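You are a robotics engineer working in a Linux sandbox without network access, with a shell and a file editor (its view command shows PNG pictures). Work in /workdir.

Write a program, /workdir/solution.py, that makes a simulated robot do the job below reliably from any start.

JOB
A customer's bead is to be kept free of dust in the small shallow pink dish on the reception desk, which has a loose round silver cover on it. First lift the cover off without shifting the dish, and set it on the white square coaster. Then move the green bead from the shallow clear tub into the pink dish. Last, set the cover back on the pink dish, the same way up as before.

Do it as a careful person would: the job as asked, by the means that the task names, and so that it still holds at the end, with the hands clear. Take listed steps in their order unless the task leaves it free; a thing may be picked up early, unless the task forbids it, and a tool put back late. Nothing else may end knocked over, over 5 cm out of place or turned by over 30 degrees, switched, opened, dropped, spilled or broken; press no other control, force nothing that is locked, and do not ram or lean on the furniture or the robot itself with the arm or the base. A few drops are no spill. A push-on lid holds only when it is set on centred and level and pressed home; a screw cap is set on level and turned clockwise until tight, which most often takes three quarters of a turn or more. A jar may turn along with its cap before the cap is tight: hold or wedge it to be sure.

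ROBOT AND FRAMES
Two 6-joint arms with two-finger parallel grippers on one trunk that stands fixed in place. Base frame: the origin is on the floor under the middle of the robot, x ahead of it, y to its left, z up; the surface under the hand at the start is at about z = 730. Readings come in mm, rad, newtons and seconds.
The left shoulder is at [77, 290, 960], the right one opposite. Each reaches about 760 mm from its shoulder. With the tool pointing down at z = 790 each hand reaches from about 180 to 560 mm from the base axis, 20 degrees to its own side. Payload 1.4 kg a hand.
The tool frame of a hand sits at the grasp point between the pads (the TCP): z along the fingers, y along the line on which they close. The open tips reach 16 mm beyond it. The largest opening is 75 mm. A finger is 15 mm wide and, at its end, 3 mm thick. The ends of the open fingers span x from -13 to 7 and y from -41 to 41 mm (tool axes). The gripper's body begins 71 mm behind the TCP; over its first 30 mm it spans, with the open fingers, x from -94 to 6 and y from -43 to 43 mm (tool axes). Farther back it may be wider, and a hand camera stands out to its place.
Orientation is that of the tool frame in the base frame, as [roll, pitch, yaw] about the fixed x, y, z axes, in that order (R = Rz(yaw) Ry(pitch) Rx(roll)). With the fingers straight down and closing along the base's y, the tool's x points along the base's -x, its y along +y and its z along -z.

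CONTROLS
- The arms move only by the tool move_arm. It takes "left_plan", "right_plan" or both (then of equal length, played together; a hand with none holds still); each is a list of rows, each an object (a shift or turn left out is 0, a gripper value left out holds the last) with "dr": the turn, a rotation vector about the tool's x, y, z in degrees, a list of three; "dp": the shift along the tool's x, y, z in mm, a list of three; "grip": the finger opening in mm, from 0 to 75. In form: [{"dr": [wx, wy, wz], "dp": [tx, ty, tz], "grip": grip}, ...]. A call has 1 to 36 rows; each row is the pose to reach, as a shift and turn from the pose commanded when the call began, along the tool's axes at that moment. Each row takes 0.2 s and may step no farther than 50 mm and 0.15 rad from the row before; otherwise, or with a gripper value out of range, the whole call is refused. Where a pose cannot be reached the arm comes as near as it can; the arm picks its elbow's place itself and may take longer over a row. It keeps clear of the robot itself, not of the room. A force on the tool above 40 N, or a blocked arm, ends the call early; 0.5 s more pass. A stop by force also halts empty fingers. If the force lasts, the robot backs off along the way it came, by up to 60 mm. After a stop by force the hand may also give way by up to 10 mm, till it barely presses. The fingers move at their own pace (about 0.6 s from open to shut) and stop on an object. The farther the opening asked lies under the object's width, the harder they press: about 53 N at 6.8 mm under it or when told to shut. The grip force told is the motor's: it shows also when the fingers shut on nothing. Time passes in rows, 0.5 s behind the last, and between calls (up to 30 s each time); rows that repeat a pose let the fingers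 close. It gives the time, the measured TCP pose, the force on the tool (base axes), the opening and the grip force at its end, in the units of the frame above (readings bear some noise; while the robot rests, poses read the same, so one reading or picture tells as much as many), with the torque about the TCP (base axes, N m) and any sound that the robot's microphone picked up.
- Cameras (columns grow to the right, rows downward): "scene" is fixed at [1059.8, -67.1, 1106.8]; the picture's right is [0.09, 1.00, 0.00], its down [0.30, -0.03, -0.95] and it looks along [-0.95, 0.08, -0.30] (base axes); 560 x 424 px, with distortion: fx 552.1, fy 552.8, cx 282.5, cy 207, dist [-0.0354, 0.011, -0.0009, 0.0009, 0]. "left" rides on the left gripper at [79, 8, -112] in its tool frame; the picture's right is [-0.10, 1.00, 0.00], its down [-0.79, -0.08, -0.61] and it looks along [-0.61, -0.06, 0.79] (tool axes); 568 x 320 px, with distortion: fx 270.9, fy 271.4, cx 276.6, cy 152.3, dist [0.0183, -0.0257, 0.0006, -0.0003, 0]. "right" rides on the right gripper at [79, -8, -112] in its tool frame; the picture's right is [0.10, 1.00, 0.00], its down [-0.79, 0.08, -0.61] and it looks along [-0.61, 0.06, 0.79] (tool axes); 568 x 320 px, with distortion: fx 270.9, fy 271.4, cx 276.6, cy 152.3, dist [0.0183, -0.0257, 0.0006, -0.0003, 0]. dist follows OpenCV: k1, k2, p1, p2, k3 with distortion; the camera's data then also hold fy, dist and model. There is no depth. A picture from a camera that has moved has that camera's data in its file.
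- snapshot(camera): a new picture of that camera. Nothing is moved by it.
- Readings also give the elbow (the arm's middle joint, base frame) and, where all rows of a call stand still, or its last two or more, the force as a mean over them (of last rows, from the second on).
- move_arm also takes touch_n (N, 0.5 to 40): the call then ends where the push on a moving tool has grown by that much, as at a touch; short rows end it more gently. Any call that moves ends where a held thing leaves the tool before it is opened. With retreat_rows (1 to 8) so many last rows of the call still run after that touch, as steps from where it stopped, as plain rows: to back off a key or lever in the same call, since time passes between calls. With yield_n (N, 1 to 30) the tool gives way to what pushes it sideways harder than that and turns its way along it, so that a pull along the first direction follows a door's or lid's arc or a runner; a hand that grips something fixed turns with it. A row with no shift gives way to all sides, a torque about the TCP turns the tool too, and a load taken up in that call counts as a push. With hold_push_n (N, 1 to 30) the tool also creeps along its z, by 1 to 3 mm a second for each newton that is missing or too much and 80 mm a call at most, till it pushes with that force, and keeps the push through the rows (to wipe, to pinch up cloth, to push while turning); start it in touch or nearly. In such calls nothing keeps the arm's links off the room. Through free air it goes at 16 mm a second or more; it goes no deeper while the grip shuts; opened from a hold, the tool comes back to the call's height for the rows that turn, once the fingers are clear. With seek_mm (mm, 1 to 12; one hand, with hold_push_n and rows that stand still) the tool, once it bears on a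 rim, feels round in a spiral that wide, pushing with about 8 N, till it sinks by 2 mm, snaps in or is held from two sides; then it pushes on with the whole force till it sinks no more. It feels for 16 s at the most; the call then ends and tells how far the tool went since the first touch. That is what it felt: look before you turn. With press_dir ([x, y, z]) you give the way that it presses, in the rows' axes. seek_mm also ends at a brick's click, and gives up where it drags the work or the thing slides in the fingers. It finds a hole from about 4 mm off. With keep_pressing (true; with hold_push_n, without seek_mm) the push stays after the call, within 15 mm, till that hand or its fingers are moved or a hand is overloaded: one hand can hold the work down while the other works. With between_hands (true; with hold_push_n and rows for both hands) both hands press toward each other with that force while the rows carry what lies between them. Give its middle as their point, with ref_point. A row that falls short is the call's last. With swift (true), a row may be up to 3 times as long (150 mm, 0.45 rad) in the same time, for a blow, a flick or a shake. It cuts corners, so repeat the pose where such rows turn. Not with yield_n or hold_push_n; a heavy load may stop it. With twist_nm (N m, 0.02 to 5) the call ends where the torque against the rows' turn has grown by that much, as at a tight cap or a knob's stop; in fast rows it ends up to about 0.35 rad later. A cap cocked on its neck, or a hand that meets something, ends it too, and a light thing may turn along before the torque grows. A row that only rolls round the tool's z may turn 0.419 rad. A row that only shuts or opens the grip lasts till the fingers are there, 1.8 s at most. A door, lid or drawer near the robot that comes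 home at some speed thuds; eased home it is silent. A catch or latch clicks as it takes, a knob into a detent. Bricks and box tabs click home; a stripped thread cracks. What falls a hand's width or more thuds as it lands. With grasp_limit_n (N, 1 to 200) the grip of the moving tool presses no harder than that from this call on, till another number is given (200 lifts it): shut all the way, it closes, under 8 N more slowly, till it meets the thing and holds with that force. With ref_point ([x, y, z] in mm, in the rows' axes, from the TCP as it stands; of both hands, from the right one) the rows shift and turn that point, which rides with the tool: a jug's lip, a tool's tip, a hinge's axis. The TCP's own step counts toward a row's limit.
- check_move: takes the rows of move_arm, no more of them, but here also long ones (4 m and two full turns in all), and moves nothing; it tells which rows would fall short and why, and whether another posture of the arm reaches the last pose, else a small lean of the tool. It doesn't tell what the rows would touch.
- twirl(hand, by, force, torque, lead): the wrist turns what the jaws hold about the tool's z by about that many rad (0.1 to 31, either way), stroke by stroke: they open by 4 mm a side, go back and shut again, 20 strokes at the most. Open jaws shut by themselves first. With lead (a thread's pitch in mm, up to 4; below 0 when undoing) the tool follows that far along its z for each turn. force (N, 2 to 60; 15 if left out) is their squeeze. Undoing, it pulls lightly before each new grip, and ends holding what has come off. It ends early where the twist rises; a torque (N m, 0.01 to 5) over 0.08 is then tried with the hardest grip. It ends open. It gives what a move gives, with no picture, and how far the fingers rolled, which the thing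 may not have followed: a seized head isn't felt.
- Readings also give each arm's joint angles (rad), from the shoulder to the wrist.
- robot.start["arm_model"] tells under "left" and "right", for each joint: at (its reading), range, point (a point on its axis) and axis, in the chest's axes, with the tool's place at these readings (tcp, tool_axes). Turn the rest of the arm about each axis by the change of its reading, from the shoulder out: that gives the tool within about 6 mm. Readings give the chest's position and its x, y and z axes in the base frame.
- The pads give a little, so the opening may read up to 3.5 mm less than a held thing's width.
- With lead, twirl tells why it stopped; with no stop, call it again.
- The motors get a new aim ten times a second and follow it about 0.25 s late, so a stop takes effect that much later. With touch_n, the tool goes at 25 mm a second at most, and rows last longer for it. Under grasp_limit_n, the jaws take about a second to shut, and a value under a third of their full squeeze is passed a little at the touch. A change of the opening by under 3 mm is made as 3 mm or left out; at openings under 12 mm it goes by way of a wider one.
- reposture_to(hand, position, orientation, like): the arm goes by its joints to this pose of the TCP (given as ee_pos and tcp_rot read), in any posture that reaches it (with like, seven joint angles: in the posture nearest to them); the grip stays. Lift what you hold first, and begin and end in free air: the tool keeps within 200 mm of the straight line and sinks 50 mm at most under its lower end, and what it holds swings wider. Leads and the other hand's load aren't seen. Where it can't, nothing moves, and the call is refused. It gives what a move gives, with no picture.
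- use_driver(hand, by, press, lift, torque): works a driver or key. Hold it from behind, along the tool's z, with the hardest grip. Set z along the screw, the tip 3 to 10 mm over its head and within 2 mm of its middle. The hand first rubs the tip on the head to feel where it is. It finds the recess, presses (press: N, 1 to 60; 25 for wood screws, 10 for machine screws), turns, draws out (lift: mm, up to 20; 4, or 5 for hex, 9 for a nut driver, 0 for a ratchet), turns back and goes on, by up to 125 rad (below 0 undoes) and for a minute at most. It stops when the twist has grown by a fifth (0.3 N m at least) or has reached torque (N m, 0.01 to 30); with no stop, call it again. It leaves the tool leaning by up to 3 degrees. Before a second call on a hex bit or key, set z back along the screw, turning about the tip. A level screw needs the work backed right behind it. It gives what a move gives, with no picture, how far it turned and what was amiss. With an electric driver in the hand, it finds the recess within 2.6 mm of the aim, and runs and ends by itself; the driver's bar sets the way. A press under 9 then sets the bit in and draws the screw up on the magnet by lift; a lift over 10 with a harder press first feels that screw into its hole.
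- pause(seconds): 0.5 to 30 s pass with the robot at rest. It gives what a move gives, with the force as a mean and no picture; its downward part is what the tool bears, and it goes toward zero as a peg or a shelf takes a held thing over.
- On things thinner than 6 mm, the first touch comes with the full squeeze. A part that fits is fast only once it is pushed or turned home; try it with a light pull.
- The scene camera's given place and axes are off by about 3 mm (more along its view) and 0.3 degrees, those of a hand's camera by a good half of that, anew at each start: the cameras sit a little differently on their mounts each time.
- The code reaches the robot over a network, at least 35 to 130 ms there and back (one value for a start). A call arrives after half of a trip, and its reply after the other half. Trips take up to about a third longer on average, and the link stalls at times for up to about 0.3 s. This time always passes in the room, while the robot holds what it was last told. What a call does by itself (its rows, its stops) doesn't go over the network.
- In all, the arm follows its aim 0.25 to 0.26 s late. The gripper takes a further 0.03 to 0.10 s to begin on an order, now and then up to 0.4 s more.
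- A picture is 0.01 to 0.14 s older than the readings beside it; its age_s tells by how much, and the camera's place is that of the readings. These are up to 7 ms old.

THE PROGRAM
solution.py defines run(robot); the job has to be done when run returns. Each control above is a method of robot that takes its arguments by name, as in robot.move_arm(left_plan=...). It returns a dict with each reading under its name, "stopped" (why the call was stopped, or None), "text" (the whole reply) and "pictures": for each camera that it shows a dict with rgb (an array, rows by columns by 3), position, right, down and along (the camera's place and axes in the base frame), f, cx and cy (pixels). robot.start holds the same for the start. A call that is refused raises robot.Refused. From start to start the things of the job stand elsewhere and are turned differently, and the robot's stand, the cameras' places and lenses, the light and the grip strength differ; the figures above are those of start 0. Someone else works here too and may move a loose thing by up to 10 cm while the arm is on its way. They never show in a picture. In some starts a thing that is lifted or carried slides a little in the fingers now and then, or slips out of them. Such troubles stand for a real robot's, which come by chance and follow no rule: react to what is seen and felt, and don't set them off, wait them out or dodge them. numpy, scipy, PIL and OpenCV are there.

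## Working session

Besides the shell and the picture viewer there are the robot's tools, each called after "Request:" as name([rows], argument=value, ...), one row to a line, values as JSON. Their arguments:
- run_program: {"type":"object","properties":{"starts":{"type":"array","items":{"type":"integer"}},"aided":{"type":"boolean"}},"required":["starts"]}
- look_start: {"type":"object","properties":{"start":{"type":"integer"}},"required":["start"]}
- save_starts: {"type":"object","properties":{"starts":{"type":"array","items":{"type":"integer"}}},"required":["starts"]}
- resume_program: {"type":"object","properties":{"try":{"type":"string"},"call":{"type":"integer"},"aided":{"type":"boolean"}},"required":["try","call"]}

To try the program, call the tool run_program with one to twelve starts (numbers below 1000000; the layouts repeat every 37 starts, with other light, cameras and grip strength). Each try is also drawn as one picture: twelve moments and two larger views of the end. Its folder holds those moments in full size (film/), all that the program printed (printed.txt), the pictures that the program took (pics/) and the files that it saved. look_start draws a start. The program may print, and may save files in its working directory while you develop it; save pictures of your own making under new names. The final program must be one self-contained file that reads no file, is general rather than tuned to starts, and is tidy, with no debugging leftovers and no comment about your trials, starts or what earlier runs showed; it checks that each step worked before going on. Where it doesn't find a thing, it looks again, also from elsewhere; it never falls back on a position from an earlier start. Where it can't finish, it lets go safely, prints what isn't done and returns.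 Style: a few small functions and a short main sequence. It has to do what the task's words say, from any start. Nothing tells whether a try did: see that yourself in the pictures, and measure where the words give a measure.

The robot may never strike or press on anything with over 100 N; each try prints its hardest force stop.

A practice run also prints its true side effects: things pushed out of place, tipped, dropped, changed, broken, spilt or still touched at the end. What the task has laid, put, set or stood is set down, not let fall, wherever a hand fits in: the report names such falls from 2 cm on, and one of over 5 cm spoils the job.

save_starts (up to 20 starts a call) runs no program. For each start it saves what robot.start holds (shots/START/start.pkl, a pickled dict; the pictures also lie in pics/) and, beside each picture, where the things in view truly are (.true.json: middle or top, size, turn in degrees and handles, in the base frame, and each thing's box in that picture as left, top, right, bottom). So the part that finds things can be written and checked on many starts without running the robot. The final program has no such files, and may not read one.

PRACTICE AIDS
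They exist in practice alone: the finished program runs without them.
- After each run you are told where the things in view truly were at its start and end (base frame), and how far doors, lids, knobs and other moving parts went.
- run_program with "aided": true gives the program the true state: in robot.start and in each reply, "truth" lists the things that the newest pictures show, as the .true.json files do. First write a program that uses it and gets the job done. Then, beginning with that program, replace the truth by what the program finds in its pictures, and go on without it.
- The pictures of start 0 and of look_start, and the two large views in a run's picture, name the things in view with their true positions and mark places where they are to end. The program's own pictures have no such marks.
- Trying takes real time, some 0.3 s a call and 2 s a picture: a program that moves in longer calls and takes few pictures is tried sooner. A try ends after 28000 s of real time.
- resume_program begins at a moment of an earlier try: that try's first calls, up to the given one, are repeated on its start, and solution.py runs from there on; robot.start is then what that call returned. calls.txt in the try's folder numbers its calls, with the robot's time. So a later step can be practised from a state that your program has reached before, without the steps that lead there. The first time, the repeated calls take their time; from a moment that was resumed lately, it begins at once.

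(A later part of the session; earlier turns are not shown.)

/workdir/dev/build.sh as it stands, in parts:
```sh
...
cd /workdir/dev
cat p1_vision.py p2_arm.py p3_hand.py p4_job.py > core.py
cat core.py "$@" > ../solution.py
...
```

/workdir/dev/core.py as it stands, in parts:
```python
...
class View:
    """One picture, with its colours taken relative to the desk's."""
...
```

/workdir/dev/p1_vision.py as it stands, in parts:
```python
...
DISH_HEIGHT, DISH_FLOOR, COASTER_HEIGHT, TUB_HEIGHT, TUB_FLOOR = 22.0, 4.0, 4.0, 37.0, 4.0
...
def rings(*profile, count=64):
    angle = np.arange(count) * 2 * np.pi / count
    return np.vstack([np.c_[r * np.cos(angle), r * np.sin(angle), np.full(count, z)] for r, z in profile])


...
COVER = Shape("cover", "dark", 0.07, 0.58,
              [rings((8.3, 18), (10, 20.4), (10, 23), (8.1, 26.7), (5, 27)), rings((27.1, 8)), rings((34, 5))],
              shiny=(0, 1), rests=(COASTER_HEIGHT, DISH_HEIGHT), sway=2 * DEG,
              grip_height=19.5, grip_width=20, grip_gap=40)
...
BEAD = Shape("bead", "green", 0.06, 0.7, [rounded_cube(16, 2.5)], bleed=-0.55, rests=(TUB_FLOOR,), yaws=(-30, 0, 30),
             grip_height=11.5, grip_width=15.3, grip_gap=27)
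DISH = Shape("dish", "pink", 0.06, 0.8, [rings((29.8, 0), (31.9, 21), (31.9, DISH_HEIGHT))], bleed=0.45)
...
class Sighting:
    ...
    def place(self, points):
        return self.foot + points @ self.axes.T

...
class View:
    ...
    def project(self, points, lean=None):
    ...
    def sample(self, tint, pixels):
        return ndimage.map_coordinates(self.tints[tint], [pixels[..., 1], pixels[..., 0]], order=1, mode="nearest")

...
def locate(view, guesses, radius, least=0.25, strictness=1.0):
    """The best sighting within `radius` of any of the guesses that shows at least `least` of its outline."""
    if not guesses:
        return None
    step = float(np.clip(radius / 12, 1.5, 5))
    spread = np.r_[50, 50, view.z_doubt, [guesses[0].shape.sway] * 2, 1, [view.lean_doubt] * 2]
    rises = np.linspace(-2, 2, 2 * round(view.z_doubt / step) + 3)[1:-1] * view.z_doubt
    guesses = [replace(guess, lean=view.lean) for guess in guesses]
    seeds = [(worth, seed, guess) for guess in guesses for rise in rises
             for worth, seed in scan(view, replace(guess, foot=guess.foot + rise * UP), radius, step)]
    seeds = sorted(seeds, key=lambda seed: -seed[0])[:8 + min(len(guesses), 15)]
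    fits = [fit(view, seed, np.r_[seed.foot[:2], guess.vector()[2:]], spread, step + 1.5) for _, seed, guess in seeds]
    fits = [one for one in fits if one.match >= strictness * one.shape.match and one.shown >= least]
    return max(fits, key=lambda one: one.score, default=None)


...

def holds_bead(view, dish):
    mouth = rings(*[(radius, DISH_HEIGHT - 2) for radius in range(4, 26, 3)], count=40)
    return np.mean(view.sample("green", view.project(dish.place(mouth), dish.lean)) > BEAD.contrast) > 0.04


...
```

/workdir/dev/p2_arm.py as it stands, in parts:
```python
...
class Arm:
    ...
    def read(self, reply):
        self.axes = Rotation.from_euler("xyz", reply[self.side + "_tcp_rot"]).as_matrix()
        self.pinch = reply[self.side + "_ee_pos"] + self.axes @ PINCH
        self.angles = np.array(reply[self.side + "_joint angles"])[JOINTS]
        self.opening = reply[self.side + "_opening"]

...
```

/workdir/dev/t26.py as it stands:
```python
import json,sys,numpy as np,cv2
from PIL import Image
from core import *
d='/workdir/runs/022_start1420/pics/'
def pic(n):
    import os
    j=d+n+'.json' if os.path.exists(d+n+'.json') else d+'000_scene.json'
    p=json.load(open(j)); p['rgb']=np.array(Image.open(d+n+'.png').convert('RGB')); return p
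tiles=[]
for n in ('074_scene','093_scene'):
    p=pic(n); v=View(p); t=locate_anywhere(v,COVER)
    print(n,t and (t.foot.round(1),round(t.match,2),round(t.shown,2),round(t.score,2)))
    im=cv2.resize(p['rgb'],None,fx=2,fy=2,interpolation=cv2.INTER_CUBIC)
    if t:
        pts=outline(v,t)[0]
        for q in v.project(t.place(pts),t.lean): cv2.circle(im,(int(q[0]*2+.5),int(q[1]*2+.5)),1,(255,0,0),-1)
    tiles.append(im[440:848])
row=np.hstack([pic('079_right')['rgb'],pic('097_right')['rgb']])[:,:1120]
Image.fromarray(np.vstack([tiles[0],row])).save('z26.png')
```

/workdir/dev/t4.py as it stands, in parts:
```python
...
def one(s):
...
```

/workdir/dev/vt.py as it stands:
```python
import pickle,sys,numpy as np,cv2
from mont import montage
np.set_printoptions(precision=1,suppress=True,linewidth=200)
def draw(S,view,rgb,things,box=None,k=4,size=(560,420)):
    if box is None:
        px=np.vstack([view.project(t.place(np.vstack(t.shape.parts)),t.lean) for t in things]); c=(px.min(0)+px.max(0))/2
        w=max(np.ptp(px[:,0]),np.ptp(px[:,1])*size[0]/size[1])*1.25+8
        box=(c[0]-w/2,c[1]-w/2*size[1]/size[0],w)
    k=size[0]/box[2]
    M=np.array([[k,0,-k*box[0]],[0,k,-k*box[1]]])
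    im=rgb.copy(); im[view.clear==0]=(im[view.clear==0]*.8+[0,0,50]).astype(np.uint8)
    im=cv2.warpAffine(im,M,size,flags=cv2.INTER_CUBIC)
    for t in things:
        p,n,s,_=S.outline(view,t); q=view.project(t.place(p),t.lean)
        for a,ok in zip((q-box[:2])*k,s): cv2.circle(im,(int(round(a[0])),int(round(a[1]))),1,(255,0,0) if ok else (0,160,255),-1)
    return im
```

```bash
cd /workdir/dev && mkdir -p bak2 && cp p1_vision.py p2_arm.py p3_hand.py p4_job.py bak2/ && python3 - <<'EOF'
s=open('p1_vision.py').read()
old='''    fits = [one for one in fits if one.match >= strictness * one.shape.match and one.shown >= least]
    return max(fits, key=lambda one: one.score, default=None)
'''
new='''    fits = [one for one in fits if one.match >= strictness * one.shape.match and one.shown >= least]
    return max((one for one in fits if not mistaken(view, one)), key=lambda one: one.score, default=None)
'''
assert s.count(old)==1; s=s.replace(old,new)
old='''def holds_bead(view, dish):
    mouth = rings(*[(radius, DISH_HEIGHT - 2) for radius in range(4, 26, 3)], count=40)
    return np.mean(view.sample("green", view.project(dish.place(mouth), dish.lean)) > BEAD.contrast) > 0.04
'''
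new='''def coloured(view, thing, points, like):
    """The share of these points of a thing at which the picture has the colour of the shape `like`."""
    return np.mean(view.sample(like.tint, view.project(thing.place(points), thing.lean)) > like.contrast)


def mistaken(view, thing):
    """Whether what fits the cover's outline is really the dish."""
    return thing.shape.name == COVER.name and coloured(view, thing, rings((14, 13), (20, 11), (26, 8)), DISH) > 0.4


def holds_bead(view, dish):
    mouth = rings(*[(radius, DISH_HEIGHT - 2) for radius in range(4, 26, 3)], count=40)
    return coloured(view, dish, mouth, BEAD) > 0.04
'''
assert s.count(old)==1; s=s.replace(old,new)
open('p1_vision.py','w').write(s)
EOF
./build.sh && python3 t26.py && grep -n -A2 -E "#(109|11[0-9]|12[0-4]) " ../runs/017_start305/debug.txt | grep -vE "^--|settle|creep" | cut -c1-200 | head -40; cat t4.py | head -30
```

```text
813 core.py
074_scene None
093_scene None
175:  #110 snapshot left
176-    cover(leaning): [558.9  17.7 757.8] spin [-28.   32.2  69.8] lean [-2.6 -1.3] m0.75 s0.92 handle-pinch [ -5.2  -9.7 -15.5] err [ -0.1 -12.3  33.8]
178:  #112 snapshot left
179-    cover(leaning): [558.9  17.6 757.9] spin [-28.2  32.1  68.5] lean [-2.4 -1.3] m0.74 s0.93 handle-pinch [ -2.2 -13.8 -15.6] err [ -0.1 -12.4  33.9]
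181:  #115 snapshot left
182-    cover(leaning): [558.7  17.8 758.6] spin [-26.5  33.4  75.1] lean [-2.4 -1.2] m0.70 s0.75 handle-pinch [-0.9  0.3  1.5] err [ -0.3 -12.2  34.6]
184:  #120 snapshot left
185-    cover(leaning): [557.8  16.9 758.5] spin [-27.4  32.9  72.1] lean [-2.4 -1.3] m0.78 s0.75 handle-pinch [-0.5 -0.2  1.4] err [ -1.2 -13.1  34.5]
187:  #121 snapshot left
188-    cover(leaning): [557.8  17.  758.5] spin [-29.1  30.7  64.6] lean [-2.4 -1.4] m0.76 s0.75 handle-pinch [-0.5 -0.2  1.4] err [ -1.2 -13.   34.5]
189:  #122 grip 0 -> 19.8 [560.6  30.3 774.8]
191:  #123 rise [558.8  31.4 787.9] 19.8
194-      truth cover [559.  30. 724. -84.  39. 761.] -> [563. 133. 753. -76.   1. 768.]
from vt import *
from p1_vision import *
import json,glob,time
from multiprocessing import Pool
SH={'plug':COVER,'resin mould':DISH,'letter bead':BEAD,'blank coaster':COASTER}
def one(s):
    d=pickle.load(open(f'../shots/{s}/start.pkl','rb')); T={}
    for f in glob.glob(f'../shots/{s}/pics/*.true.json'):
        j=json.load(open(f))
        for t in (j if isinstance(j,list) else j['things']): T[t['name']]=t
    v=View(d['pictures']['scene']); out=f'{s:2d}'
    for n,sh in SH.items():
        t0=time.time(); f=locate_anywhere(v,sh); t=np.r_[T[n]['centre'][:2],T[n]['foot_top_z'][0]]
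        out+=' | %s '%sh.name+('None' if f is None else '%s m%.2f s%.2f'%(np.round(f.foot-t).astype(int),f.match,f.shown))+' %.0fs'%(time.time()-t0)
    return out
if __name__=='__main__':
    for o in Pool(2).imap(one,range(40)): print(o,flush=True)
```

```bash
cd /workdir/dev && timeout 560 python3 t4.py > t4.out; wc -l t4.out; for n in cover dish bead coaster; do echo "$n missed: $(grep -c "$n None" t4.out)"; done; grep None t4.out | cut -c1-200; awk 'length>120' ../solution.py; cmp core.py ../solution.py && cp ../solution.py final_candidate_2.py
```

```text
40 t4.out
cover missed: 0
dish missed: 40
bead missed: 1
coaster missed: 0
 0 | cover [ 6 -1  1] m0.81 s0.79 1s | dish None 1s | bead [-1  0  0] m0.83 s1.00 1s | coaster [-1  0 -2] m1.00 s1.00 4s
 1 | cover [ 7 -3  0] m0.79 s0.82 1s | dish None 1s | bead [ 5 -2  0] m0.88 s1.00 1s | coaster [ 7 -4  0] m1.00 s1.00 5s
 2 | cover [0 0 1] m0.77 s0.78 1s | dish None 1s | bead [-1  1  1] m1.00 s1.00 1s | coaster [-4 -1 -1] m0.88 s1.00 4s
 3 | cover [-31  -4 -16] m0.83 s0.78 1s | dish None 1s | bead [-1 -5  0] m0.88 s1.00 1s | coaster [-1 -5  0] m1.00 s1.00 4s
 4 | cover [ 3 -2  2] m0.79 s0.79 1s | dish None 0s | bead [ 1 -3  1] m1.00 s1.00 1s | coaster [-2 -3  0] m1.00 s1.00 3s
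 5 | cover [2 2 0] m0.76 s0.78 1s | dish None 0s | bead [-2  2  0] m0.88 s1.00 1s | coaster [2 3 0] m1.00 s1.00 4s
 6 | cover [4 2 0] m0.86 s0.79 1s | dish None 1s | bead [1 2 0] m1.00 s1.00 1s | coaster [-3  2 -1] m1.00 s1.00 4s
 7 | cover [4 0 1] m0.78 s0.80 1s | dish None 1s | bead [-1  0  0] m0.88 s1.00 1s | coaster [-1  1  0] m1.00 s1.00 4s
 8 | cover [-1 -1  1] m0.78 s0.78 1s | dish None 0s | bead [-4  0  1] m1.00 s1.00 1s | coaster [-3  0 -1] m1.00 s1.00 3s
 9 | cover [2 1 0] m0.72 s0.79 1s | dish None 1s | bead [0 0 0] m0.96 s1.00 1s | coaster [13 -3  3] m0.99 s1.00 4s
10 | cover [10  5  0] m0.79 s0.78 1s | dish None 0s | bead [7 6 0] m1.00 s1.00 1s | coaster [ 3  4 -4] m1.00 s1.00 3s
11 | cover [ 0 -8  0] m0.72 s0.80 1s | dish None 1s | bead [ 5 -3  1] m1.00 s1.00 1s | coaster [ 7 -2  2] m1.00 s1.00 4s
12 | cover [ 5 -4  0] m0.82 s0.79 1s | dish None 1s | bead [ 3 -5  1] m1.00 s1.00 1s | coaster [ 3 -4  0] m0.94 s1.00 5s
13 | cover [-19   5 -15] m0.73 s0.80 1s | dish None 1s | bead [ 2 -1  1] m0.88 s1.00 1s | coaster [-1 -1  0] m1.00 s1.00 4s
14 | cover [-1 -3  0] m0.76 s0.79 1s | dish None 1s | bead [ 2 -2  0] m1.00 s1.00 1s | coaster [5 3 1] m0.99 s1.00 4s
15 | cover [4 3 2] m0.73 s0.79 1s | dish None 0s | bead [0 2 1] m0.92 s1.00 1s | coaster [7 1 1] m0.99 s1.00 3s
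16 | cover [12 -3  1] m0.78 s0.79 1s | dish None 0s | bead [ 9 -3  1] m0.96 s1.00 1s | coaster [ 3 -4 -1] m1.00 s1.00 4s
17 | cover [-5  0  2] m0.80 s0.80 1s | dish None 1s | bead [-12  -2   0] m0.92 s1.00 1s | coaster [-3  1  0] m1.00 s1.00 4s
18 | cover [ -9 -18 -16] m0.69 s0.82 1s | dish None 0s | bead [2 4 1] m1.00 s1.00 1s | coaster [ 0 -2 -1] m1.00 s1.00 3s
19 | cover [ 0 -2  1] m0.81 s0.80 1s | dish None 1s | bead [-5 -2  0] m0.88 s1.00 1s | coaster [-2  0  0] m1.00 s1.00 4s
20 | cover [-5  0  1] m0.78 s0.80 1s | dish None 1s | bead [-6 -2  1] m0.96 s1.00 1s | coaster [0 2 1] m1.00 s1.00 4s
21 | cover [-4  0  0] m0.73 s0.81 1s | dish None 1s | bead [-6  0  0] m0.83 s1.00 1s | coaster [-4  1 -1] m1.00 s1.00 4s
22 | cover [ -8  -7 -17] m0.69 s0.89 1s | dish None 1s | bead [2 6 1] m1.00 s1.00 1s | coaster [-3  0 -2] m1.00 s1.00 4s
23 | cover [-17  -8 -17] m0.77 s0.81 1s | dish None 1s | bead [5 0 1] m0.96 s1.00 1s | coaster [ 2 -1  0] m0.83 s1.00 4s
24 | cover [ 2 -1  2] m0.75 s0.78 1s | dish None 0s | bead [-4 -1  1] m0.96 s1.00 1s | coaster [-1 -1  0] m0.92 s1.00 3s
25 | cover [3 1 1] m0.78 s0.81 1s | dish None 0s | bead [2 1 1] m0.96 s1.00 1s | coaster [ 6 -1  2] m0.99 s1.00 3s
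26 | cover [3 4 1] m0.81 s0.82 1s | dish None 1s | bead [1 3 1] m0.92 s1.00 1s | coaster [ 2  5 -1] m1.00 s1.00 4s
27 | cover [ 2 -1  2] m0.82 s0.79 1s | dish None 0s | bead [-1 -2  1] m1.00 s1.00 1s | coaster [ 1 -2  1] m1.00 s1.00 4s
28 | cover [ 8 -1  1] m0.81 s0.81 1s | dish None 0s | bead [ 3 -2  1] m1.00 s1.00 1s | coaster [ 3 -1  0] m1.00 s1.00 4s
29 | cover [7 2 1] m0.80 s0.79 1s | dish None 0s | bead [3 2 1] m1.00 s1.00 1s | coaster [ 1  2 -1] m1.00 s1.00 3s
30 | cover [-2 -3  1] m0.84 s0.79 1s | dish None 1s | bead [-6 -3  1] m1.00 s1.00 1s | coaster [-7 -3 -2] m1.00 s1.00 4s
31 | cover [-11 -24 -18] m0.70 s0.81 1s | dish None 0s | bead [-4  4  0] m1.00 s1.00 1s | coaster [-3  0  0] m0.97 s1.00 4s
32 | cover [ -5   5 -16] m0.80 s0.96 1s | dish None 0s | bead [6 6 0] m1.00 s1.00 1s | coaster [-3  6 -4] m1.00 s1.00 3s
33 | cover [-20  18 -18] m0.70 s0.80 1s | dish None 0s | bead None 1s | coaster [ 5 -3  1] m1.00 s1.00 4s
34 | cover [0 0 0] m0.70 s0.96 1s | dish None 0s | bead [ 0 -1  1] m1.00 s1.00 1s | coaster [3 3 0] m1.00 s1.00 3s
35 | cover [ 5 -3  2] m0.74 s0.79 1s | dish None 0s | bead [-2 -3  1] m0.96 s1.00 1s | coaster [ 0 -2  0] m1.00 s1.00 3s
36 | cover [-3  2  0] m0.75 s0.79 1s | dish None 1s | bead [-4  1  0] m0.88 s1.00 1s | coaster [0 2 1] m1.00 s1.00 4s
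37 | cover [ 1 -2  0] m0.79 s0.78 1s | dish None 0s | bead [ 0 -1  0] m1.00 s1.00 1s | coaster [-7 -5 -1] m0.81 s1.00 3s
38 | cover [-6 -1  2] m0.79 s0.80 1s | dish None 1s | bead [-11  -3   1] m0.96 s1.00 1s | coaster [ 0 -3  2] m0.86 s1.00 4s
39 | cover [5 0 2] m0.78 s0.79 1s | dish None 1s | bead [-1 -1  1] m0.96 s1.00 1s | coaster [ 5 -1  1] m1.00 s1.00 4s
```

Request:
run_program(starts=[1420], aided=false)

```text
start 1420: the program ran to its end; ended at 242 s after 121 calls; force stops 0; side effects: none; picture: runs/023_start1420/film.png
truly, at the start (base frame, mm): plug middle [450.0, -60.0, 766.0], turned -90.0 degrees; blank coaster middle [495.0, 123.0, 732.0], turned -98.0 degrees; letter bead middle [490.0, -230.0, 742.0], turned -90.0 degrees; resin mould middle [450.0, -60.0, 741.0], turned -90.0 degrees; lidded tub middle [494.0, -234.0, 749.0], turned -90.0 degrees; price stand middle [520.0, -373.0, 880.0], turned -178.0 degrees; lid middle [659.0, -284.0, 993.0], turned -90.0 degrees; block frame middle [350.0, -537.0, 1120.0], turned -98.0 degrees; drink flask lid middle [712.0, 157.0, 878.0], turned -90.0 degrees; craft case lid middle [498.0, 419.0, 791.0], turned to -0.0 degrees (shut 0.0, open 115.0); water bottle middle [659.0, -284.0, 864.0], turned -90.0 degrees; drink flask middle [712.0, 157.0, 793.0], turned -90.0 degrees; craft case middle [498.0, 419.0, 755.0], turned -58.0 degrees
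truly, at the end (base frame, mm): plug middle [450.0, -64.0, 766.0], turned -80.0 degrees; blank coaster middle [495.0, 123.0, 732.0], turned -98.0 degrees; resin mould middle [449.0, -64.0, 741.0], turned -89.0 degrees; price stand middle [520.0, -373.0, 880.0], turned -178.0 degrees; lidded tub middle [494.0, -234.0, 749.0], turned -90.0 degrees; craft case lid middle [498.0, 419.0, 791.0], turned to -0.0 degrees (shut 0.0, open 115.0); craft case middle [498.0, 419.0, 755.0], turned -58.0 degrees; block frame middle [350.0, -537.0, 1120.0], turned -98.0 degrees; lid middle [659.0, -284.0, 993.0], turned -90.0 degrees; water bottle middle [659.0, -284.0, 864.0], turned -90.0 degrees; drink flask lid middle [712.0, 157.0, 878.0], turned -90.0 degrees
truly, parts that move: craft case lid turns from 0 (shut) to 115 (open) degrees: -0 at the start, -0 to -0 on the way, -0 at the end
While setting the cover on the coaster: the left arm was stopped (stopped in row 7 (left hand): the held thing left the tool; the commanded pose is now the measured one).
Done: the bead lies in the dish and the cover is back on it.
```

```bash
cd /workdir/runs/023_start1420 && ls film | tr '\n' ' '; echo; ls pics | grep png | tr '\n' ' '; echo; sed -n 1,50p calls.txt | tr '\n' ';' | cut -c1-1200; cd /workdir/dev && cat > t28.py <<'EOF'
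import json,sys,glob,os,numpy as np
from PIL import Image, ImageDraw
d=sys.argv[1]+'/pics/'
names=sys.argv[2:]
ims=[]
for n in names:
    im=Image.open(d+n+'.png').convert('RGB')
    im=im.crop((180,220,464,380)).resize((568,320),Image.BICUBIC) if 'scene' in n else im
    ImageDraw.Draw(im).text((4,4),n,fill='yellow'); ims.append(im)
out=Image.new('RGB',(568*2,320*((len(ims)+1)//2)))
for i,im in enumerate(ims): out.paste(im,(568*(i%2),320*(i//2)))
out.save('z28.png')
EOF
```

```text
00_0s.png 01_16s.png 02_39s.png 03_53s.png 04_67s.png 05_95s.png 06_112s.png 07_127s.png 08_151s.png 09_172s.png 10_216s.png 11_242s.png 
000_left.png 000_right.png 000_scene.png 003_scene.png 004_scene.png 006_left.png 009_left.png 013_left.png 015_left.png 022_left.png 033_scene.png 034_scene.png 038_left.png 041_left.png 046_left.png 048_left.png 051_left.png 053_left.png 060_left.png 063_left.png 065_left.png 073_left.png 076_scene.png 077_scene.png 079_right.png 082_right.png 085_right.png 088_right.png 091_right.png 097_right.png 099_right.png 106_right.png 108_scene.png 109_scene.png 111_left.png 115_left.png 117_left.png 121_left.png 123_left.png 126_left.png 131_left.png 134_left.png 138_left.png 140_left.png 147_left.png 
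1 2.7 s move_arm;2 5.0 s move_arm;3 5.1 s snapshot;4 8.8 s snapshot;5 12.9 s move_arm;6 13.1 s snapshot;7 16.3 s move_arm;8 16.4 s snapshot;9 18.4 s move_arm;10 21.8 s move_arm;11 21.9 s snapshot;12 24.1 s move_arm;13 24.3 s snapshot;14 27.7 s move_arm;15 29.8 s move_arm;16 31.6 s move_arm;17 33.4 s move_arm;18 33.5 s snapshot;19 36.1 s move_arm;20 39.2 s move_arm;21 42.1 s move_arm;22 43.7 s move_arm;23 45.6 s move_arm;24 48.8 s move_arm;25 52.7 s move_arm;26 52.9 s snapshot;27 56.6 s snapshot;28 61.6 s move_arm;29 63.5 s move_arm;30 63.8 s snapshot;31 66.7 s move_arm;32 66.8 s snapshot;33 70.6 s move_arm;34 73.8 s move_arm;35 75.9 s move_arm;36 76.0 s snapshot;37 78.1 s move_arm;38 78.2 s snapshot;39 81.7 s move_arm;40 81.8 s snapshot;41 83.9 s move_arm;42 84.1 s snapshot;43 86.8 s move_arm;44 91.0 s move_arm;45 94.5 s move_arm;46 98.0 s move_arm;47 98.1 s snapshot;48 100.4 s move_arm;49 100.6 s snapshot;50 104.1 s move_arm;
```

```bash
cd /workdir/dev && python3 t28.py ../runs/023_start1420 004_scene 015_left 022_left 033_scene 053_left 076_scene
```

```text
(no output)
```

View /workdir/dev/z28.png

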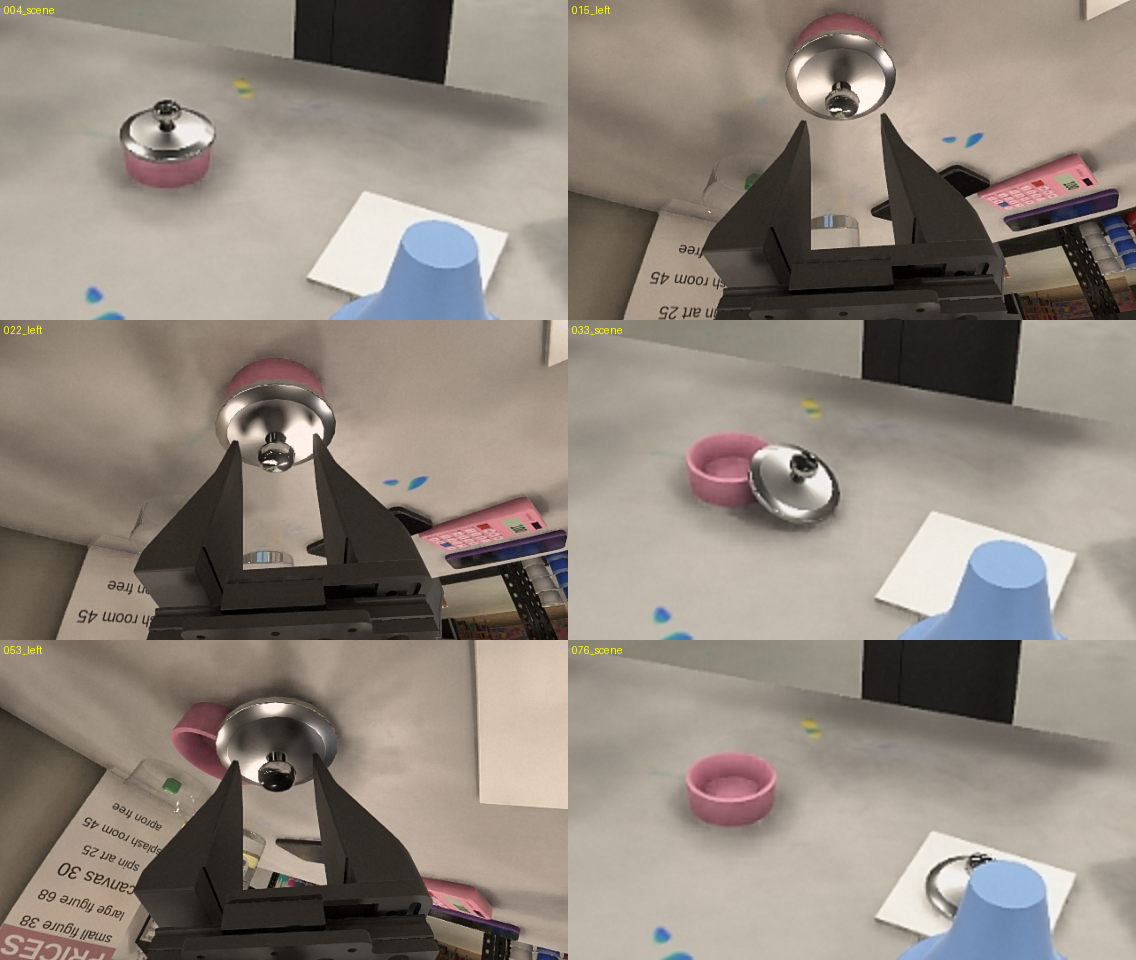

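Request:
run_program(starts=[1424,1425,1426,1427,1428,1429,1430,1431,1432,1433,1434,1435], aided=false)

```text
start 1424: the program ran to its end; ended at 177 s after 95 calls; force stops 0; side effects: none; picture: runs/024_start1424/film.png
truly, at the start (base frame, mm): plug middle [450.0, -10.0, 766.0], turned -90.0 degrees; blank coaster middle [318.0, 105.0, 732.0], turned -156.0 degrees; letter bead middle [490.0, -180.0, 742.0], turned -90.0 degrees; resin mould middle [450.0, -10.0, 741.0], turned -90.0 degrees; price stand middle [520.0, -323.0, 880.0], turned -178.0 degrees; lidded tub middle [494.0, -184.0, 749.0], turned -90.0 degrees; block frame middle [350.0, -487.0, 1120.0], turned -98.0 degrees; lid middle [659.0, -234.0, 993.0], turned -90.0 degrees; water bottle middle [659.0, -234.0, 864.0], turned -90.0 degrees; drink flask lid middle [712.0, 207.0, 878.0], turned -90.0 degrees; craft case lid middle [498.0, 469.0, 791.0], turned to -0.0 degrees (shut 0.0, open 115.0)
truly, at the end (base frame, mm): plug middle [451.0, -11.0, 766.0], turned -57.0 degrees; blank coaster middle [318.0, 105.0, 732.0], turned -156.0 degrees; resin mould middle [450.0, -10.0, 741.0], turned -90.0 degrees; price stand middle [520.0, -323.0, 880.0], turned -178.0 degrees; lidded tub middle [494.0, -184.0, 749.0], turned -90.0 degrees; block frame middle [350.0, -487.0, 1120.0], turned -98.0 degrees; craft case lid middle [498.0, 469.0, 791.0], turned to -0.0 degrees (shut 0.0, open 115.0); craft case middle [498.0, 469.0, 755.0], turned -58.0 degrees; lid middle [659.0, -234.0, 993.0], turned -90.0 degrees; water bottle middle [659.0, -234.0, 864.0], turned -90.0 degrees; drink flask lid middle [712.0, 207.0, 878.0], turned -90.0 degrees
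truly, parts that move: craft case lid turns from 0 (shut) to 115 (open) degrees: -0 at the start, -0 to -0 on the way, -0 at the end
Done: the bead lies in the dish and the cover is back on it.

start 1425: the program ran to its end; ended at 168 s after 89 calls; force stops 0; side effects: none; picture: runs/024_start1425/film.png
truly, at the start (base frame, mm): plug middle [450.0, -10.0, 766.0], turned -90.0 degrees; blank coaster middle [450.0, 169.0, 732.0], turned -138.0 degrees; letter bead middle [490.0, -180.0, 742.0], turned -90.0 degrees; resin mould middle [450.0, -10.0, 741.0], turned -90.0 degrees; lidded tub middle [494.0, -184.0, 749.0], turned -90.0 degrees; price stand middle [520.0, -323.0, 880.0], turned -178.0 degrees; craft case lid middle [498.0, 469.0, 791.0], turned to -0.0 degrees (shut 0.0, open 115.0); drink flask lid middle [712.0, 207.0, 878.0], turned -90.0 degrees; craft case middle [498.0, 469.0, 755.0], turned -58.0 degrees; drink flask middle [712.0, 207.0, 793.0], turned -90.0 degrees; lid middle [659.0, -234.0, 993.0], turned -90.0 degrees; water bottle middle [659.0, -234.0, 864.0], turned -90.0 degrees
truly, at the end (base frame, mm): plug middle [451.0, -11.0, 766.0], turned -99.0 degrees; blank coaster middle [450.0, 169.0, 732.0], turned -138.0 degrees; resin mould middle [450.0, -10.0, 741.0], turned -90.0 degrees; price stand middle [520.0, -323.0, 880.0], turned -178.0 degrees; lidded tub middle [494.0, -184.0, 749.0], turned -90.0 degrees; craft case lid middle [498.0, 469.0, 791.0], turned to -0.0 degrees (shut 0.0, open 115.0); craft case middle [498.0, 469.0, 755.0], turned -58.0 degrees; lid middle [659.0, -234.0, 993.0], turned -90.0 degrees; water bottle middle [659.0, -234.0, 864.0], turned -90.0 degrees;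 drink flask lid middle [712.0, 207.0, 878.0], turned -90.0 degrees
truly, parts that move: craft case lid turns from 0 (shut) to 115 (open) degrees: -0 at the start, -0 to -0 on the way, -0 at the end
Done: the bead lies in the dish and the cover is back on it.

start 1426: the program ran to its end; ended at 191 s after 99 calls; force stops 0; side effects: none; picture: runs/024_start1426/film.png
truly, at the start (base frame, mm): plug middle [450.0, -10.0, 766.0], turned -90.0 degrees; blank coaster middle [551.0, 79.0, 732.0], turned -97.0 degrees; letter bead middle [490.0, -180.0, 742.0], turned -90.0 degrees; resin mould middle [450.0, -10.0, 741.0], turned -90.0 degrees; price stand middle [520.0, -323.0, 880.0], turned -178.0 degrees; lidded tub middle [494.0, -184.0, 749.0], turned -90.0 degrees; lid middle [659.0, -234.0, 993.0], turned -90.0 degrees; water bottle middle [659.0, -234.0, 864.0], turned -90.0 degrees; block frame middle [350.0, -487.0, 1120.0], turned -98.0 degrees; mobile phone middle [686.0, -83.0, 734.0], turned 10.0 degrees; drink flask lid middle [712.0, 207.0, 878.0], turned -90.0 degrees; drink flask middle [712.0, 207.0, 793.0], turned -90.0 degrees; craft case lid middle [498.0, 469.0, 791.0], turned to -0.0 degrees (shut 0.0, open 115.0)
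truly, at the end (base frame, mm): plug middle [450.0, -10.0, 766.0], turned -107.0 degrees; blank coaster middle [551.0, 79.0, 732.0], turned -97.0 degrees; resin mould middle [450.0, -10.0, 741.0], turned -90.0 degrees; price stand middle [520.0, -323.0, 880.0], turned -178.0 degrees; lidded tub middle [494.0, -184.0, 749.0], turned -90.0 degrees; block frame middle [350.0, -487.0, 1120.0], turned -98.0 degrees; craft case lid middle [498.0, 469.0, 791.0], turned to -0.0 degrees (shut 0.0, open 115.0); craft case middle [498.0, 469.0, 755.0], turned -58.0 degrees; lid middle [659.0, -234.0, 993.0], turned -90.0 degrees; water bottle middle [659.0, -234.0, 864.0], turned -90.0 degrees; drink flask lid middle [712.0, 207.0, 878.0], turned -90.0 degrees
truly, parts that move: craft case lid turns from 0 (shut) to 115 (open) degrees: -0 at the start, -0 to -0 on the way, -0 at the end
Done: the bead lies in the dish and the cover is back on it.

start 1427: the program ran to its end; ended at 177 s after 95 calls; force stops 0; side effects: none; picture: runs/024_start1427/film.png
truly, at the start (base frame, mm): plug middle [500.0, 40.0, 766.0], turned -90.0 degrees; blank coaster middle [446.0, 200.0, 732.0], turned 167.0 degrees; letter bead middle [540.0, -130.0, 742.0], turned -90.0 degrees; resin mould middle [500.0, 40.0, 741.0], turned -90.0 degrees; lidded tub middle [544.0, -134.0, 749.0], turned -90.0 degrees; price stand middle [570.0, -273.0, 880.0], turned -178.0 degrees; lid middle [709.0, -184.0, 993.0], turned -90.0 degrees; water bottle middle [709.0, -184.0, 864.0], turned -90.0 degrees
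truly, at the end (base frame, mm): plug middle [501.0, 40.0, 766.0], turned -103.0 degrees; blank coaster middle [446.0, 200.0, 732.0], turned 167.0 degrees; resin mould middle [500.0, 40.0, 741.0], turned -90.0 degrees; price stand middle [570.0, -273.0, 880.0], turned -178.0 degrees; lidded tub middle [544.0, -133.0, 749.0], turned -90.0 degrees; craft case lid middle [548.0, 519.0, 791.0], turned to -0.0 degrees (shut 0.0, open 115.0); craft case middle [548.0, 519.0, 755.0], turned -58.0 degrees; lid middle [709.0, -184.0, 993.0], turned -90.0 degrees; water bottle middle [709.0, -184.0, 864.0], turned -90.0 degrees
truly, parts that move: craft case lid turns from 0 (shut) to 115 (open) degrees: -0 at the start, -0 to -0 on the way, -0 at the end
Done: the bead lies in the dish and the cover is back on it.

start 1428: the program ran to its end; ended at 175 s after 91 calls; force stops 0; side effects: none; picture: runs/024_start1428/film.png
truly, at the start (base frame, mm): plug middle [500.0, -10.0, 766.0], turned -90.0 degrees; blank coaster middle [578.0, 130.0, 732.0], turned -31.0 degrees; letter bead middle [540.0, -180.0, 742.0], turned -90.0 degrees; resin mould middle [500.0, -10.0, 741.0], turned -90.0 degrees; lidded tub middle [544.0, -184.0, 749.0], turned -90.0 degrees; price stand middle [570.0, -323.0, 880.0], turned -178.0 degrees; lid middle [709.0, -234.0, 993.0], turned -90.0 degrees; water bottle middle [709.0, -234.0, 864.0], turned -90.0 degrees; block frame middle [400.0, -487.0, 1120.0], turned -98.0 degrees; mobile phone middle [736.0, -83.0, 734.0], turned 10.0 degrees
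truly, at the end (base frame, mm): plug middle [501.0, -11.0, 766.0], turned -100.0 degrees; blank coaster middle [578.0, 129.0, 732.0], turned -31.0 degrees; resin mould middle [500.0, -10.0, 741.0], turned -90.0 degrees; price stand middle [570.0, -323.0, 880.0], turned -178.0 degrees; block frame middle [400.0, -487.0, 1120.0], turned -98.0 degrees; lidded tub middle [544.0, -184.0, 749.0], turned -90.0 degrees; craft case lid middle [548.0, 469.0, 791.0], turned to -0.0 degrees (shut 0.0, open 115.0); craft case middle [548.0, 469.0, 755.0], turned -58.0 degrees; lid middle [709.0, -234.0, 993.0], turned -90.0 degrees; water bottle middle [709.0, -234.0, 864.0], turned -90.0 degrees
truly, parts that move: craft case lid turns from 0 (shut) to 115 (open) degrees: -0 at the start, -0 to -0 on the way, -0 at the end
Done: the bead lies in the dish and the cover is back on it.

start 1429: the program ran to its end; ended at 527 s after 264 calls; force stops 0; side effects: none; picture: runs/024_start1429/film.png
truly, at the start (base frame, mm): plug middle [450.0, -60.0, 766.0], turned -90.0 degrees; blank coaster middle [535.0, 79.0, 732.0], turned 158.0 degrees; letter bead middle [490.0, -230.0, 742.0], turned -90.0 degrees; resin mould middle [450.0, -60.0, 741.0], turned -90.0 degrees; lidded tub middle [494.0, -234.0, 749.0], turned -90.0 degrees; price stand middle [520.0, -373.0, 880.0], turned -178.0 degrees; block frame middle [350.0, -537.0, 1120.0], turned -98.0 degrees; lid middle [659.0, -284.0, 993.0], turned -90.0 degrees; craft case lid middle [498.0, 419.0, 791.0], turned to -0.0 degrees (shut 0.0, open 115.0); drink flask lid middle [712.0, 157.0, 878.0], turned -90.0 degrees; craft case middle [498.0, 419.0, 755.0], turned -58.0 degrees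; water bottle middle [659.0, -284.0, 864.0], turned -90.0 degrees; drink flask middle [712.0, 157.0, 793.0], turned -90.0 degrees
truly, at the end (base frame, mm): plug middle [450.0, -62.0, 766.0], turned -78.0 degrees; blank coaster middle [536.0, 81.0, 732.0], turned 157.0 degrees; resin mould middle [449.0, -61.0, 741.0], turned -90.0 degrees; price stand middle [520.0, -373.0, 880.0], turned -178.0 degrees; lidded tub middle [494.0, -234.0, 749.0], turned -90.0 degrees; craft case lid middle [498.0, 419.0, 791.0], turned to -0.0 degrees (shut 0.0, open 115.0); craft case middle [498.0, 419.0, 755.0], turned -58.0 degrees; block frame middle [350.0, -537.0, 1120.0], turned -98.0 degrees; lid middle [659.0, -284.0, 993.0], turned -90.0 degrees; water bottle middle [659.0, -284.0, 864.0], turned -90.0 degrees; drink flask lid middle [712.0, 157.0, 878.0], turned -90.0 degrees
truly, parts that move: craft case lid turns from 0 (shut) to 115 (open) degrees: -0 at the start, -0 to -0 on the way, -0 at the end
While setting the cover on the coaster: the left arm was stopped (stopped in row 10 (left hand): the held thing left the tool; the commanded pose is now the measured one).
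While setting the cover back on the dish: the left arm was stopped (stopped in row 13 (left hand): the held thing left the tool; the commanded pose is now the measured one).
While setting the cover back on the dish: the left arm was stopped (stopped in row 6 (left hand): the held thing left the tool; the commanded pose is now the measured one).
Done: the bead lies in the dish and the cover is back on it.

start 1430: the program ran to its end; ended at 166 s after 88 calls; force stops 0; side effects: none; picture: runs/024_start1430/film.png
truly, at the start (base frame, mm): plug middle [450.0, -10.0, 766.0], turned -90.0 degrees; blank coaster middle [329.0, 81.0, 732.0], turned 102.0 degrees; letter bead middle [490.0, -180.0, 742.0], turned -90.0 degrees; resin mould middle [450.0, -10.0, 741.0], turned -90.0 degrees; price stand middle [520.0, -323.0, 880.0], turned -178.0 degrees; lidded tub middle [494.0, -184.0, 749.0], turned -90.0 degrees; block frame middle [350.0, -487.0, 1120.0], turned -98.0 degrees; water bottle middle [659.0, -234.0, 864.0], turned -90.0 degrees; drink flask lid middle [712.0, 207.0, 878.0], turned -90.0 degrees; craft case lid middle [498.0, 469.0, 791.0], turned to -0.0 degrees (shut 0.0, open 115.0)
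truly, at the end (base frame, mm): plug middle [450.0, -11.0, 766.0], turned -87.0 degrees; blank coaster middle [330.0, 82.0, 732.0], turned 102.0 degrees; resin mould middle [450.0, -10.0, 741.0], turned -90.0 degrees; price stand middle [520.0, -323.0, 880.0], turned -178.0 degrees; lidded tub middle [494.0, -184.0, 749.0], turned -90.0 degrees; block frame middle [350.0, -487.0, 1120.0], turned -98.0 degrees; craft case lid middle [498.0, 469.0, 791.0], turned to -0.0 degrees (shut 0.0, open 115.0); craft case middle [498.0, 469.0, 755.0], turned -58.0 degrees; water bottle middle [659.0, -234.0, 864.0], turned -90.0 degrees; drink flask lid middle [712.0, 207.0, 878.0], turned -90.0 degrees
truly, parts that move: craft case lid turns from 0 (shut) to 115 (open) degrees: -0 at the start, -0 to -0 on the way, -0 at the end
Done: the bead lies in the dish and the cover is back on it.

start 1431: the program ran to its end; ended at 159 s after 84 calls; force stops 0; side effects: none; picture: runs/024_start1431/film.png
truly, at the start (base frame, mm): plug middle [450.0, -10.0, 766.0], turned -90.0 degrees; blank coaster middle [336.0, 87.0, 732.0], turned 138.0 degrees; letter bead middle [490.0, -180.0, 742.0], turned -90.0 degrees; resin mould middle [450.0, -10.0, 741.0], turned -90.0 degrees; price stand middle [520.0, -323.0, 880.0], turned -178.0 degrees; block frame middle [350.0, -487.0, 1120.0], turned -98.0 degrees; lidded tub middle [494.0, -184.0, 749.0], turned -90.0 degrees; water bottle middle [659.0, -234.0, 864.0], turned -90.0 degrees; drink flask lid middle [712.0, 207.0, 878.0], turned -90.0 degrees
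truly, at the end (base frame, mm): plug middle [450.0, -11.0, 766.0], turned -92.0 degrees; blank coaster middle [336.0, 87.0, 732.0], turned 138.0 degrees; resin mould middle [450.0, -10.0, 741.0], turned -90.0 degrees; price stand middle [520.0, -323.0, 880.0], turned -178.0 degrees; lidded tub middle [494.0, -184.0, 749.0], turned -90.0 degrees; block frame middle [350.0, -487.0, 1120.0], turned -98.0 degrees; craft case lid middle [498.0, 469.0, 791.0], turned to -0.0 degrees (shut 0.0, open 115.0); craft case middle [498.0, 469.0, 755.0], turned -58.0 degrees; water bottle middle [659.0, -234.0, 864.0], turned -90.0 degrees; drink flask lid middle [712.0, 207.0, 878.0], turned -90.0 degrees
truly, parts that move: craft case lid turns from 0 (shut) to 115 (open) degrees: -0 at the start, -0 to -0 on the way, -0 at the end
Done: the bead lies in the dish and the cover is back on it.

start 1432: the program ran to its end; ended at 173 s after 88 calls; force stops 0; side effects: none; picture: runs/024_start1432/film.png
truly, at the start (base frame, mm): plug middle [450.0, -10.0, 766.0], turned -90.0 degrees; blank coaster middle [518.0, 154.0, 732.0], turned -4.0 degrees; letter bead middle [490.0, -180.0, 742.0], turned -90.0 degrees; resin mould middle [450.0, -10.0, 741.0], turned -90.0 degrees; price stand middle [520.0, -323.0, 880.0], turned -178.0 degrees; lidded tub middle [494.0, -184.0, 749.0], turned -90.0 degrees; block frame middle [350.0, -487.0, 1120.0], turned -98.0 degrees; drink flask lid middle [712.0, 207.0, 878.0], turned -90.0 degrees; lid middle [659.0, -234.0, 993.0], turned -90.0 degrees; craft case lid middle [498.0, 469.0, 791.0], turned to -0.0 degrees (shut 0.0, open 115.0); drink flask middle [712.0, 207.0, 793.0], turned -90.0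 degrees; craft case middle [498.0, 469.0, 755.0], turned -58.0 degrees; water bottle middle [659.0, -234.0, 864.0], turned -90.0 degrees; mobile phone middle [686.0, -83.0, 734.0], turned 10.0 degrees
truly, at the end (base frame, mm): plug middle [450.0, -9.0, 766.0], turned -88.0 degrees; blank coaster middle [518.0, 154.0, 732.0], turned -4.0 degrees; resin mould middle [450.0, -10.0, 741.0], turned -90.0 degrees; price stand middle [520.0, -323.0, 880.0], turned -178.0 degrees; lidded tub middle [494.0, -184.0, 749.0], turned -90.0 degrees; block frame middle [350.0, -487.0, 1120.0], turned -98.0 degrees; craft case lid middle [498.0, 469.0, 791.0], turned to -0.0 degrees (shut 0.0, open 115.0); craft case middle [498.0, 469.0, 755.0], turned -58.0 degrees; lid middle [659.0, -234.0, 993.0], turned -90.0 degrees; water bottle middle [659.0, -234.0, 864.0], turned -90.0 degrees; drink flask lid middle [712.0, 207.0, 878.0], turned -90.0 degrees
truly, parts that move: craft case lid turns from 0 (shut) to 115 (open) degrees: -0 at the start, -0 to -0 on the way, -0 at the end
Done: the bead lies in the dish and the cover is back on it.

start 1433: the program ran to its end; ended at 194 s after 106 calls; force stops 0; side effects: none; picture: runs/024_start1433/film.png
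truly, at the start (base frame, mm): plug middle [450.0, -60.0, 766.0], turned -90.0 degrees; blank coaster middle [552.0, -16.0, 732.0], turned 171.0 degrees; letter bead middle [490.0, -230.0, 742.0], turned -90.0 degrees; resin mould middle [450.0, -60.0, 741.0], turned -90.0 degrees; price stand middle [520.0, -373.0, 880.0], turned -178.0 degrees; lidded tub middle [494.0, -234.0, 749.0], turned -90.0 degrees; block frame middle [350.0, -537.0, 1120.0], turned -98.0 degrees; lid middle [659.0, -284.0, 993.0], turned -90.0 degrees; water bottle middle [659.0, -284.0, 864.0], turned -90.0 degrees
truly, at the end (base frame, mm): plug middle [450.0, -59.0, 766.0], turned -97.0 degrees; blank coaster middle [552.0, -16.0, 732.0], turned 171.0 degrees; letter bead middle [449.0, -62.0, 742.0], turned -64.0 degrees; resin mould middle [450.0, -60.0, 741.0], turned -90.0 degrees; price stand middle [520.0, -373.0, 880.0], turned -178.0 degrees; lidded tub middle [494.0, -234.0, 749.0], turned -90.0 degrees; craft case lid middle [498.0, 419.0, 791.0], turned to -0.0 degrees (shut 0.0, open 115.0); craft case middle [498.0, 419.0, 755.0], turned -58.0 degrees; block frame middle [350.0, -537.0, 1120.0], turned -98.0 degrees; lid middle [659.0, -284.0, 993.0], turned -90.0 degrees; water bottle middle [659.0, -284.0, 864.0], turned -90.0 degrees; drink flask lid middle [712.0, 157.0, 878.0], turned -90.0 degrees
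truly, parts that move: craft case lid turns from 0 (shut) to 115 (open) degrees: -0 at the start, -0 to -0 on the way, -0 at the end
Done: the bead lies in the dish and the cover is back on it.

start 1434: the program ran to its end; ended at 173 s after 93 calls; force stops 0; side effects: none; picture: runs/024_start1434/film.png
truly, at the start (base frame, mm): plug middle [450.0, -60.0, 766.0], turned -90.0 degrees; blank coaster middle [407.0, 101.0, 732.0], turned -116.0 degrees; letter bead middle [490.0, -230.0, 742.0], turned -90.0 degrees; resin mould middle [450.0, -60.0, 741.0], turned -90.0 degrees; lidded tub middle [494.0, -234.0, 749.0], turned -90.0 degrees; price stand middle [520.0, -373.0, 880.0], turned -178.0 degrees; lid middle [659.0, -284.0, 993.0], turned -90.0 degrees; water bottle middle [659.0, -284.0, 864.0], turned -90.0 degrees; mobile phone middle [686.0, -133.0, 734.0], turned 10.0 degrees
truly, at the end (base frame, mm): plug middle [452.0, -60.0, 766.0], turned -92.0 degrees; blank coaster middle [407.0, 101.0, 732.0], turned -116.0 degrees; resin mould middle [450.0, -60.0, 741.0], turned -90.0 degrees; price stand middle [520.0, -373.0, 880.0], turned -178.0 degrees; lidded tub middle [494.0, -234.0, 749.0], turned -90.0 degrees; craft case lid middle [498.0, 419.0, 791.0], turned to -0.0 degrees (shut 0.0, open 115.0); craft case middle [498.0, 419.0, 755.0], turned -58.0 degrees; lid middle [659.0, -284.0, 993.0], turned -90.0 degrees; water bottle middle [659.0, -284.0, 864.0], turned -90.0 degrees; drink flask lid middle [712.0, 157.0, 878.0], turned -90.0 degrees
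truly, parts that move: craft case lid turns from 0 (shut) to 115 (open) degrees: -0 at the start, -0 to -0 on the way, -0 at the end
Done: the bead lies in the dish and the cover is back on it.

start 1435: the program ran to its end; ended at 221 s after 108 calls; force stops 0; side effects: none; picture: runs/024_start1435/film.png
truly, at the start (base frame, mm): plug middle [450.0, -10.0, 766.0], turned -90.0 degrees; blank coaster middle [356.0, 178.0, 732.0], turned -112.0 degrees; letter bead middle [490.0, -180.0, 742.0], turned -90.0 degrees; resin mould middle [450.0, -10.0, 741.0], turned -90.0 degrees; price stand middle [520.0, -323.0, 880.0], turned -178.0 degrees; lidded tub middle [494.0, -184.0, 749.0], turned -90.0 degrees; drink flask lid middle [712.0, 207.0, 878.0], turned -90.0 degrees; block frame middle [350.0, -487.0, 1120.0], turned -98.0 degrees; craft case lid middle [498.0, 469.0, 791.0], turned to -0.0 degrees (shut 0.0, open 115.0); drink flask middle [712.0, 207.0, 793.0], turned -90.0 degrees; water bottle middle [659.0, -234.0, 864.0], turned -90.0 degrees; craft case middle [498.0, 469.0, 755.0], turned -58.0 degrees
truly, at the end (base frame, mm): plug middle [450.0, -10.0, 766.0], turned -93.0 degrees; blank coaster middle [356.0, 178.0, 732.0], turned -112.0 degrees; resin mould middle [450.0, -10.0, 741.0], turned -90.0 degrees; price stand middle [520.0, -323.0, 880.0], turned -178.0 degrees; lidded tub middle [494.0, -184.0, 749.0], turned -90.0 degrees; block frame middle [350.0, -487.0, 1120.0], turned -98.0 degrees; craft case lid middle [498.0, 469.0, 791.0], turned to -0.0 degrees (shut 0.0, open 115.0); craft case middle [498.0, 469.0, 755.0], turned -58.0 degrees; water bottle middle [659.0, -234.0, 864.0], turned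 -90.0 degrees; drink flask lid middle [712.0, 207.0, 878.0], turned -90.0 degrees
truly, parts that move: craft case lid turns from 0 (shut) to 115 (open) degrees: -0 at the start, -0 to -0 on the way, -0 at the end
Done: the bead lies in the dish and the cover is back on it.
```

```bash
cd /workdir && python3 - <<'EOF'
from PIL import Image, ImageDraw
import glob,json,sys,numpy as np,re
sys.path.insert(0,'dev')
from core import View
tries=[('024',s) for s in range(1424,1436) if s!=1429]+[('023',1420)]
W,H=256,128
out=Image.new('RGB',(W*5,H*len(tries)))
for i,(r,s) in enumerate(tries):
    d=f'runs/{r}_start{s}/'
    p=json.load(open(d+'pics/000_scene.json')); p['rgb']=np.array(Image.open(d+'pics/000_scene.png').convert('RGB'))
    u,v=View(p).project(np.array([465.,-20,745]))
    fs=sorted(glob.glob(d+'film/*.png'))
    for j,k in enumerate((0,5,8,9,11)):
        im=Image.open(fs[k]).convert('RGB'); sc=im.width/560
        im=im.crop([int(sc*x) for x in (u-200,v-100,u+200,v+100)]).resize((W,H),Image.LANCZOS)
        ImageDraw.Draw(im).text((2,2),f"{s} {fs[k].split('_')[-1][:-4]}",fill='yellow'); out.paste(im,(W*j,H*i))
out.save('dev/check024.png')
EOF
```

```text
(no output)
```

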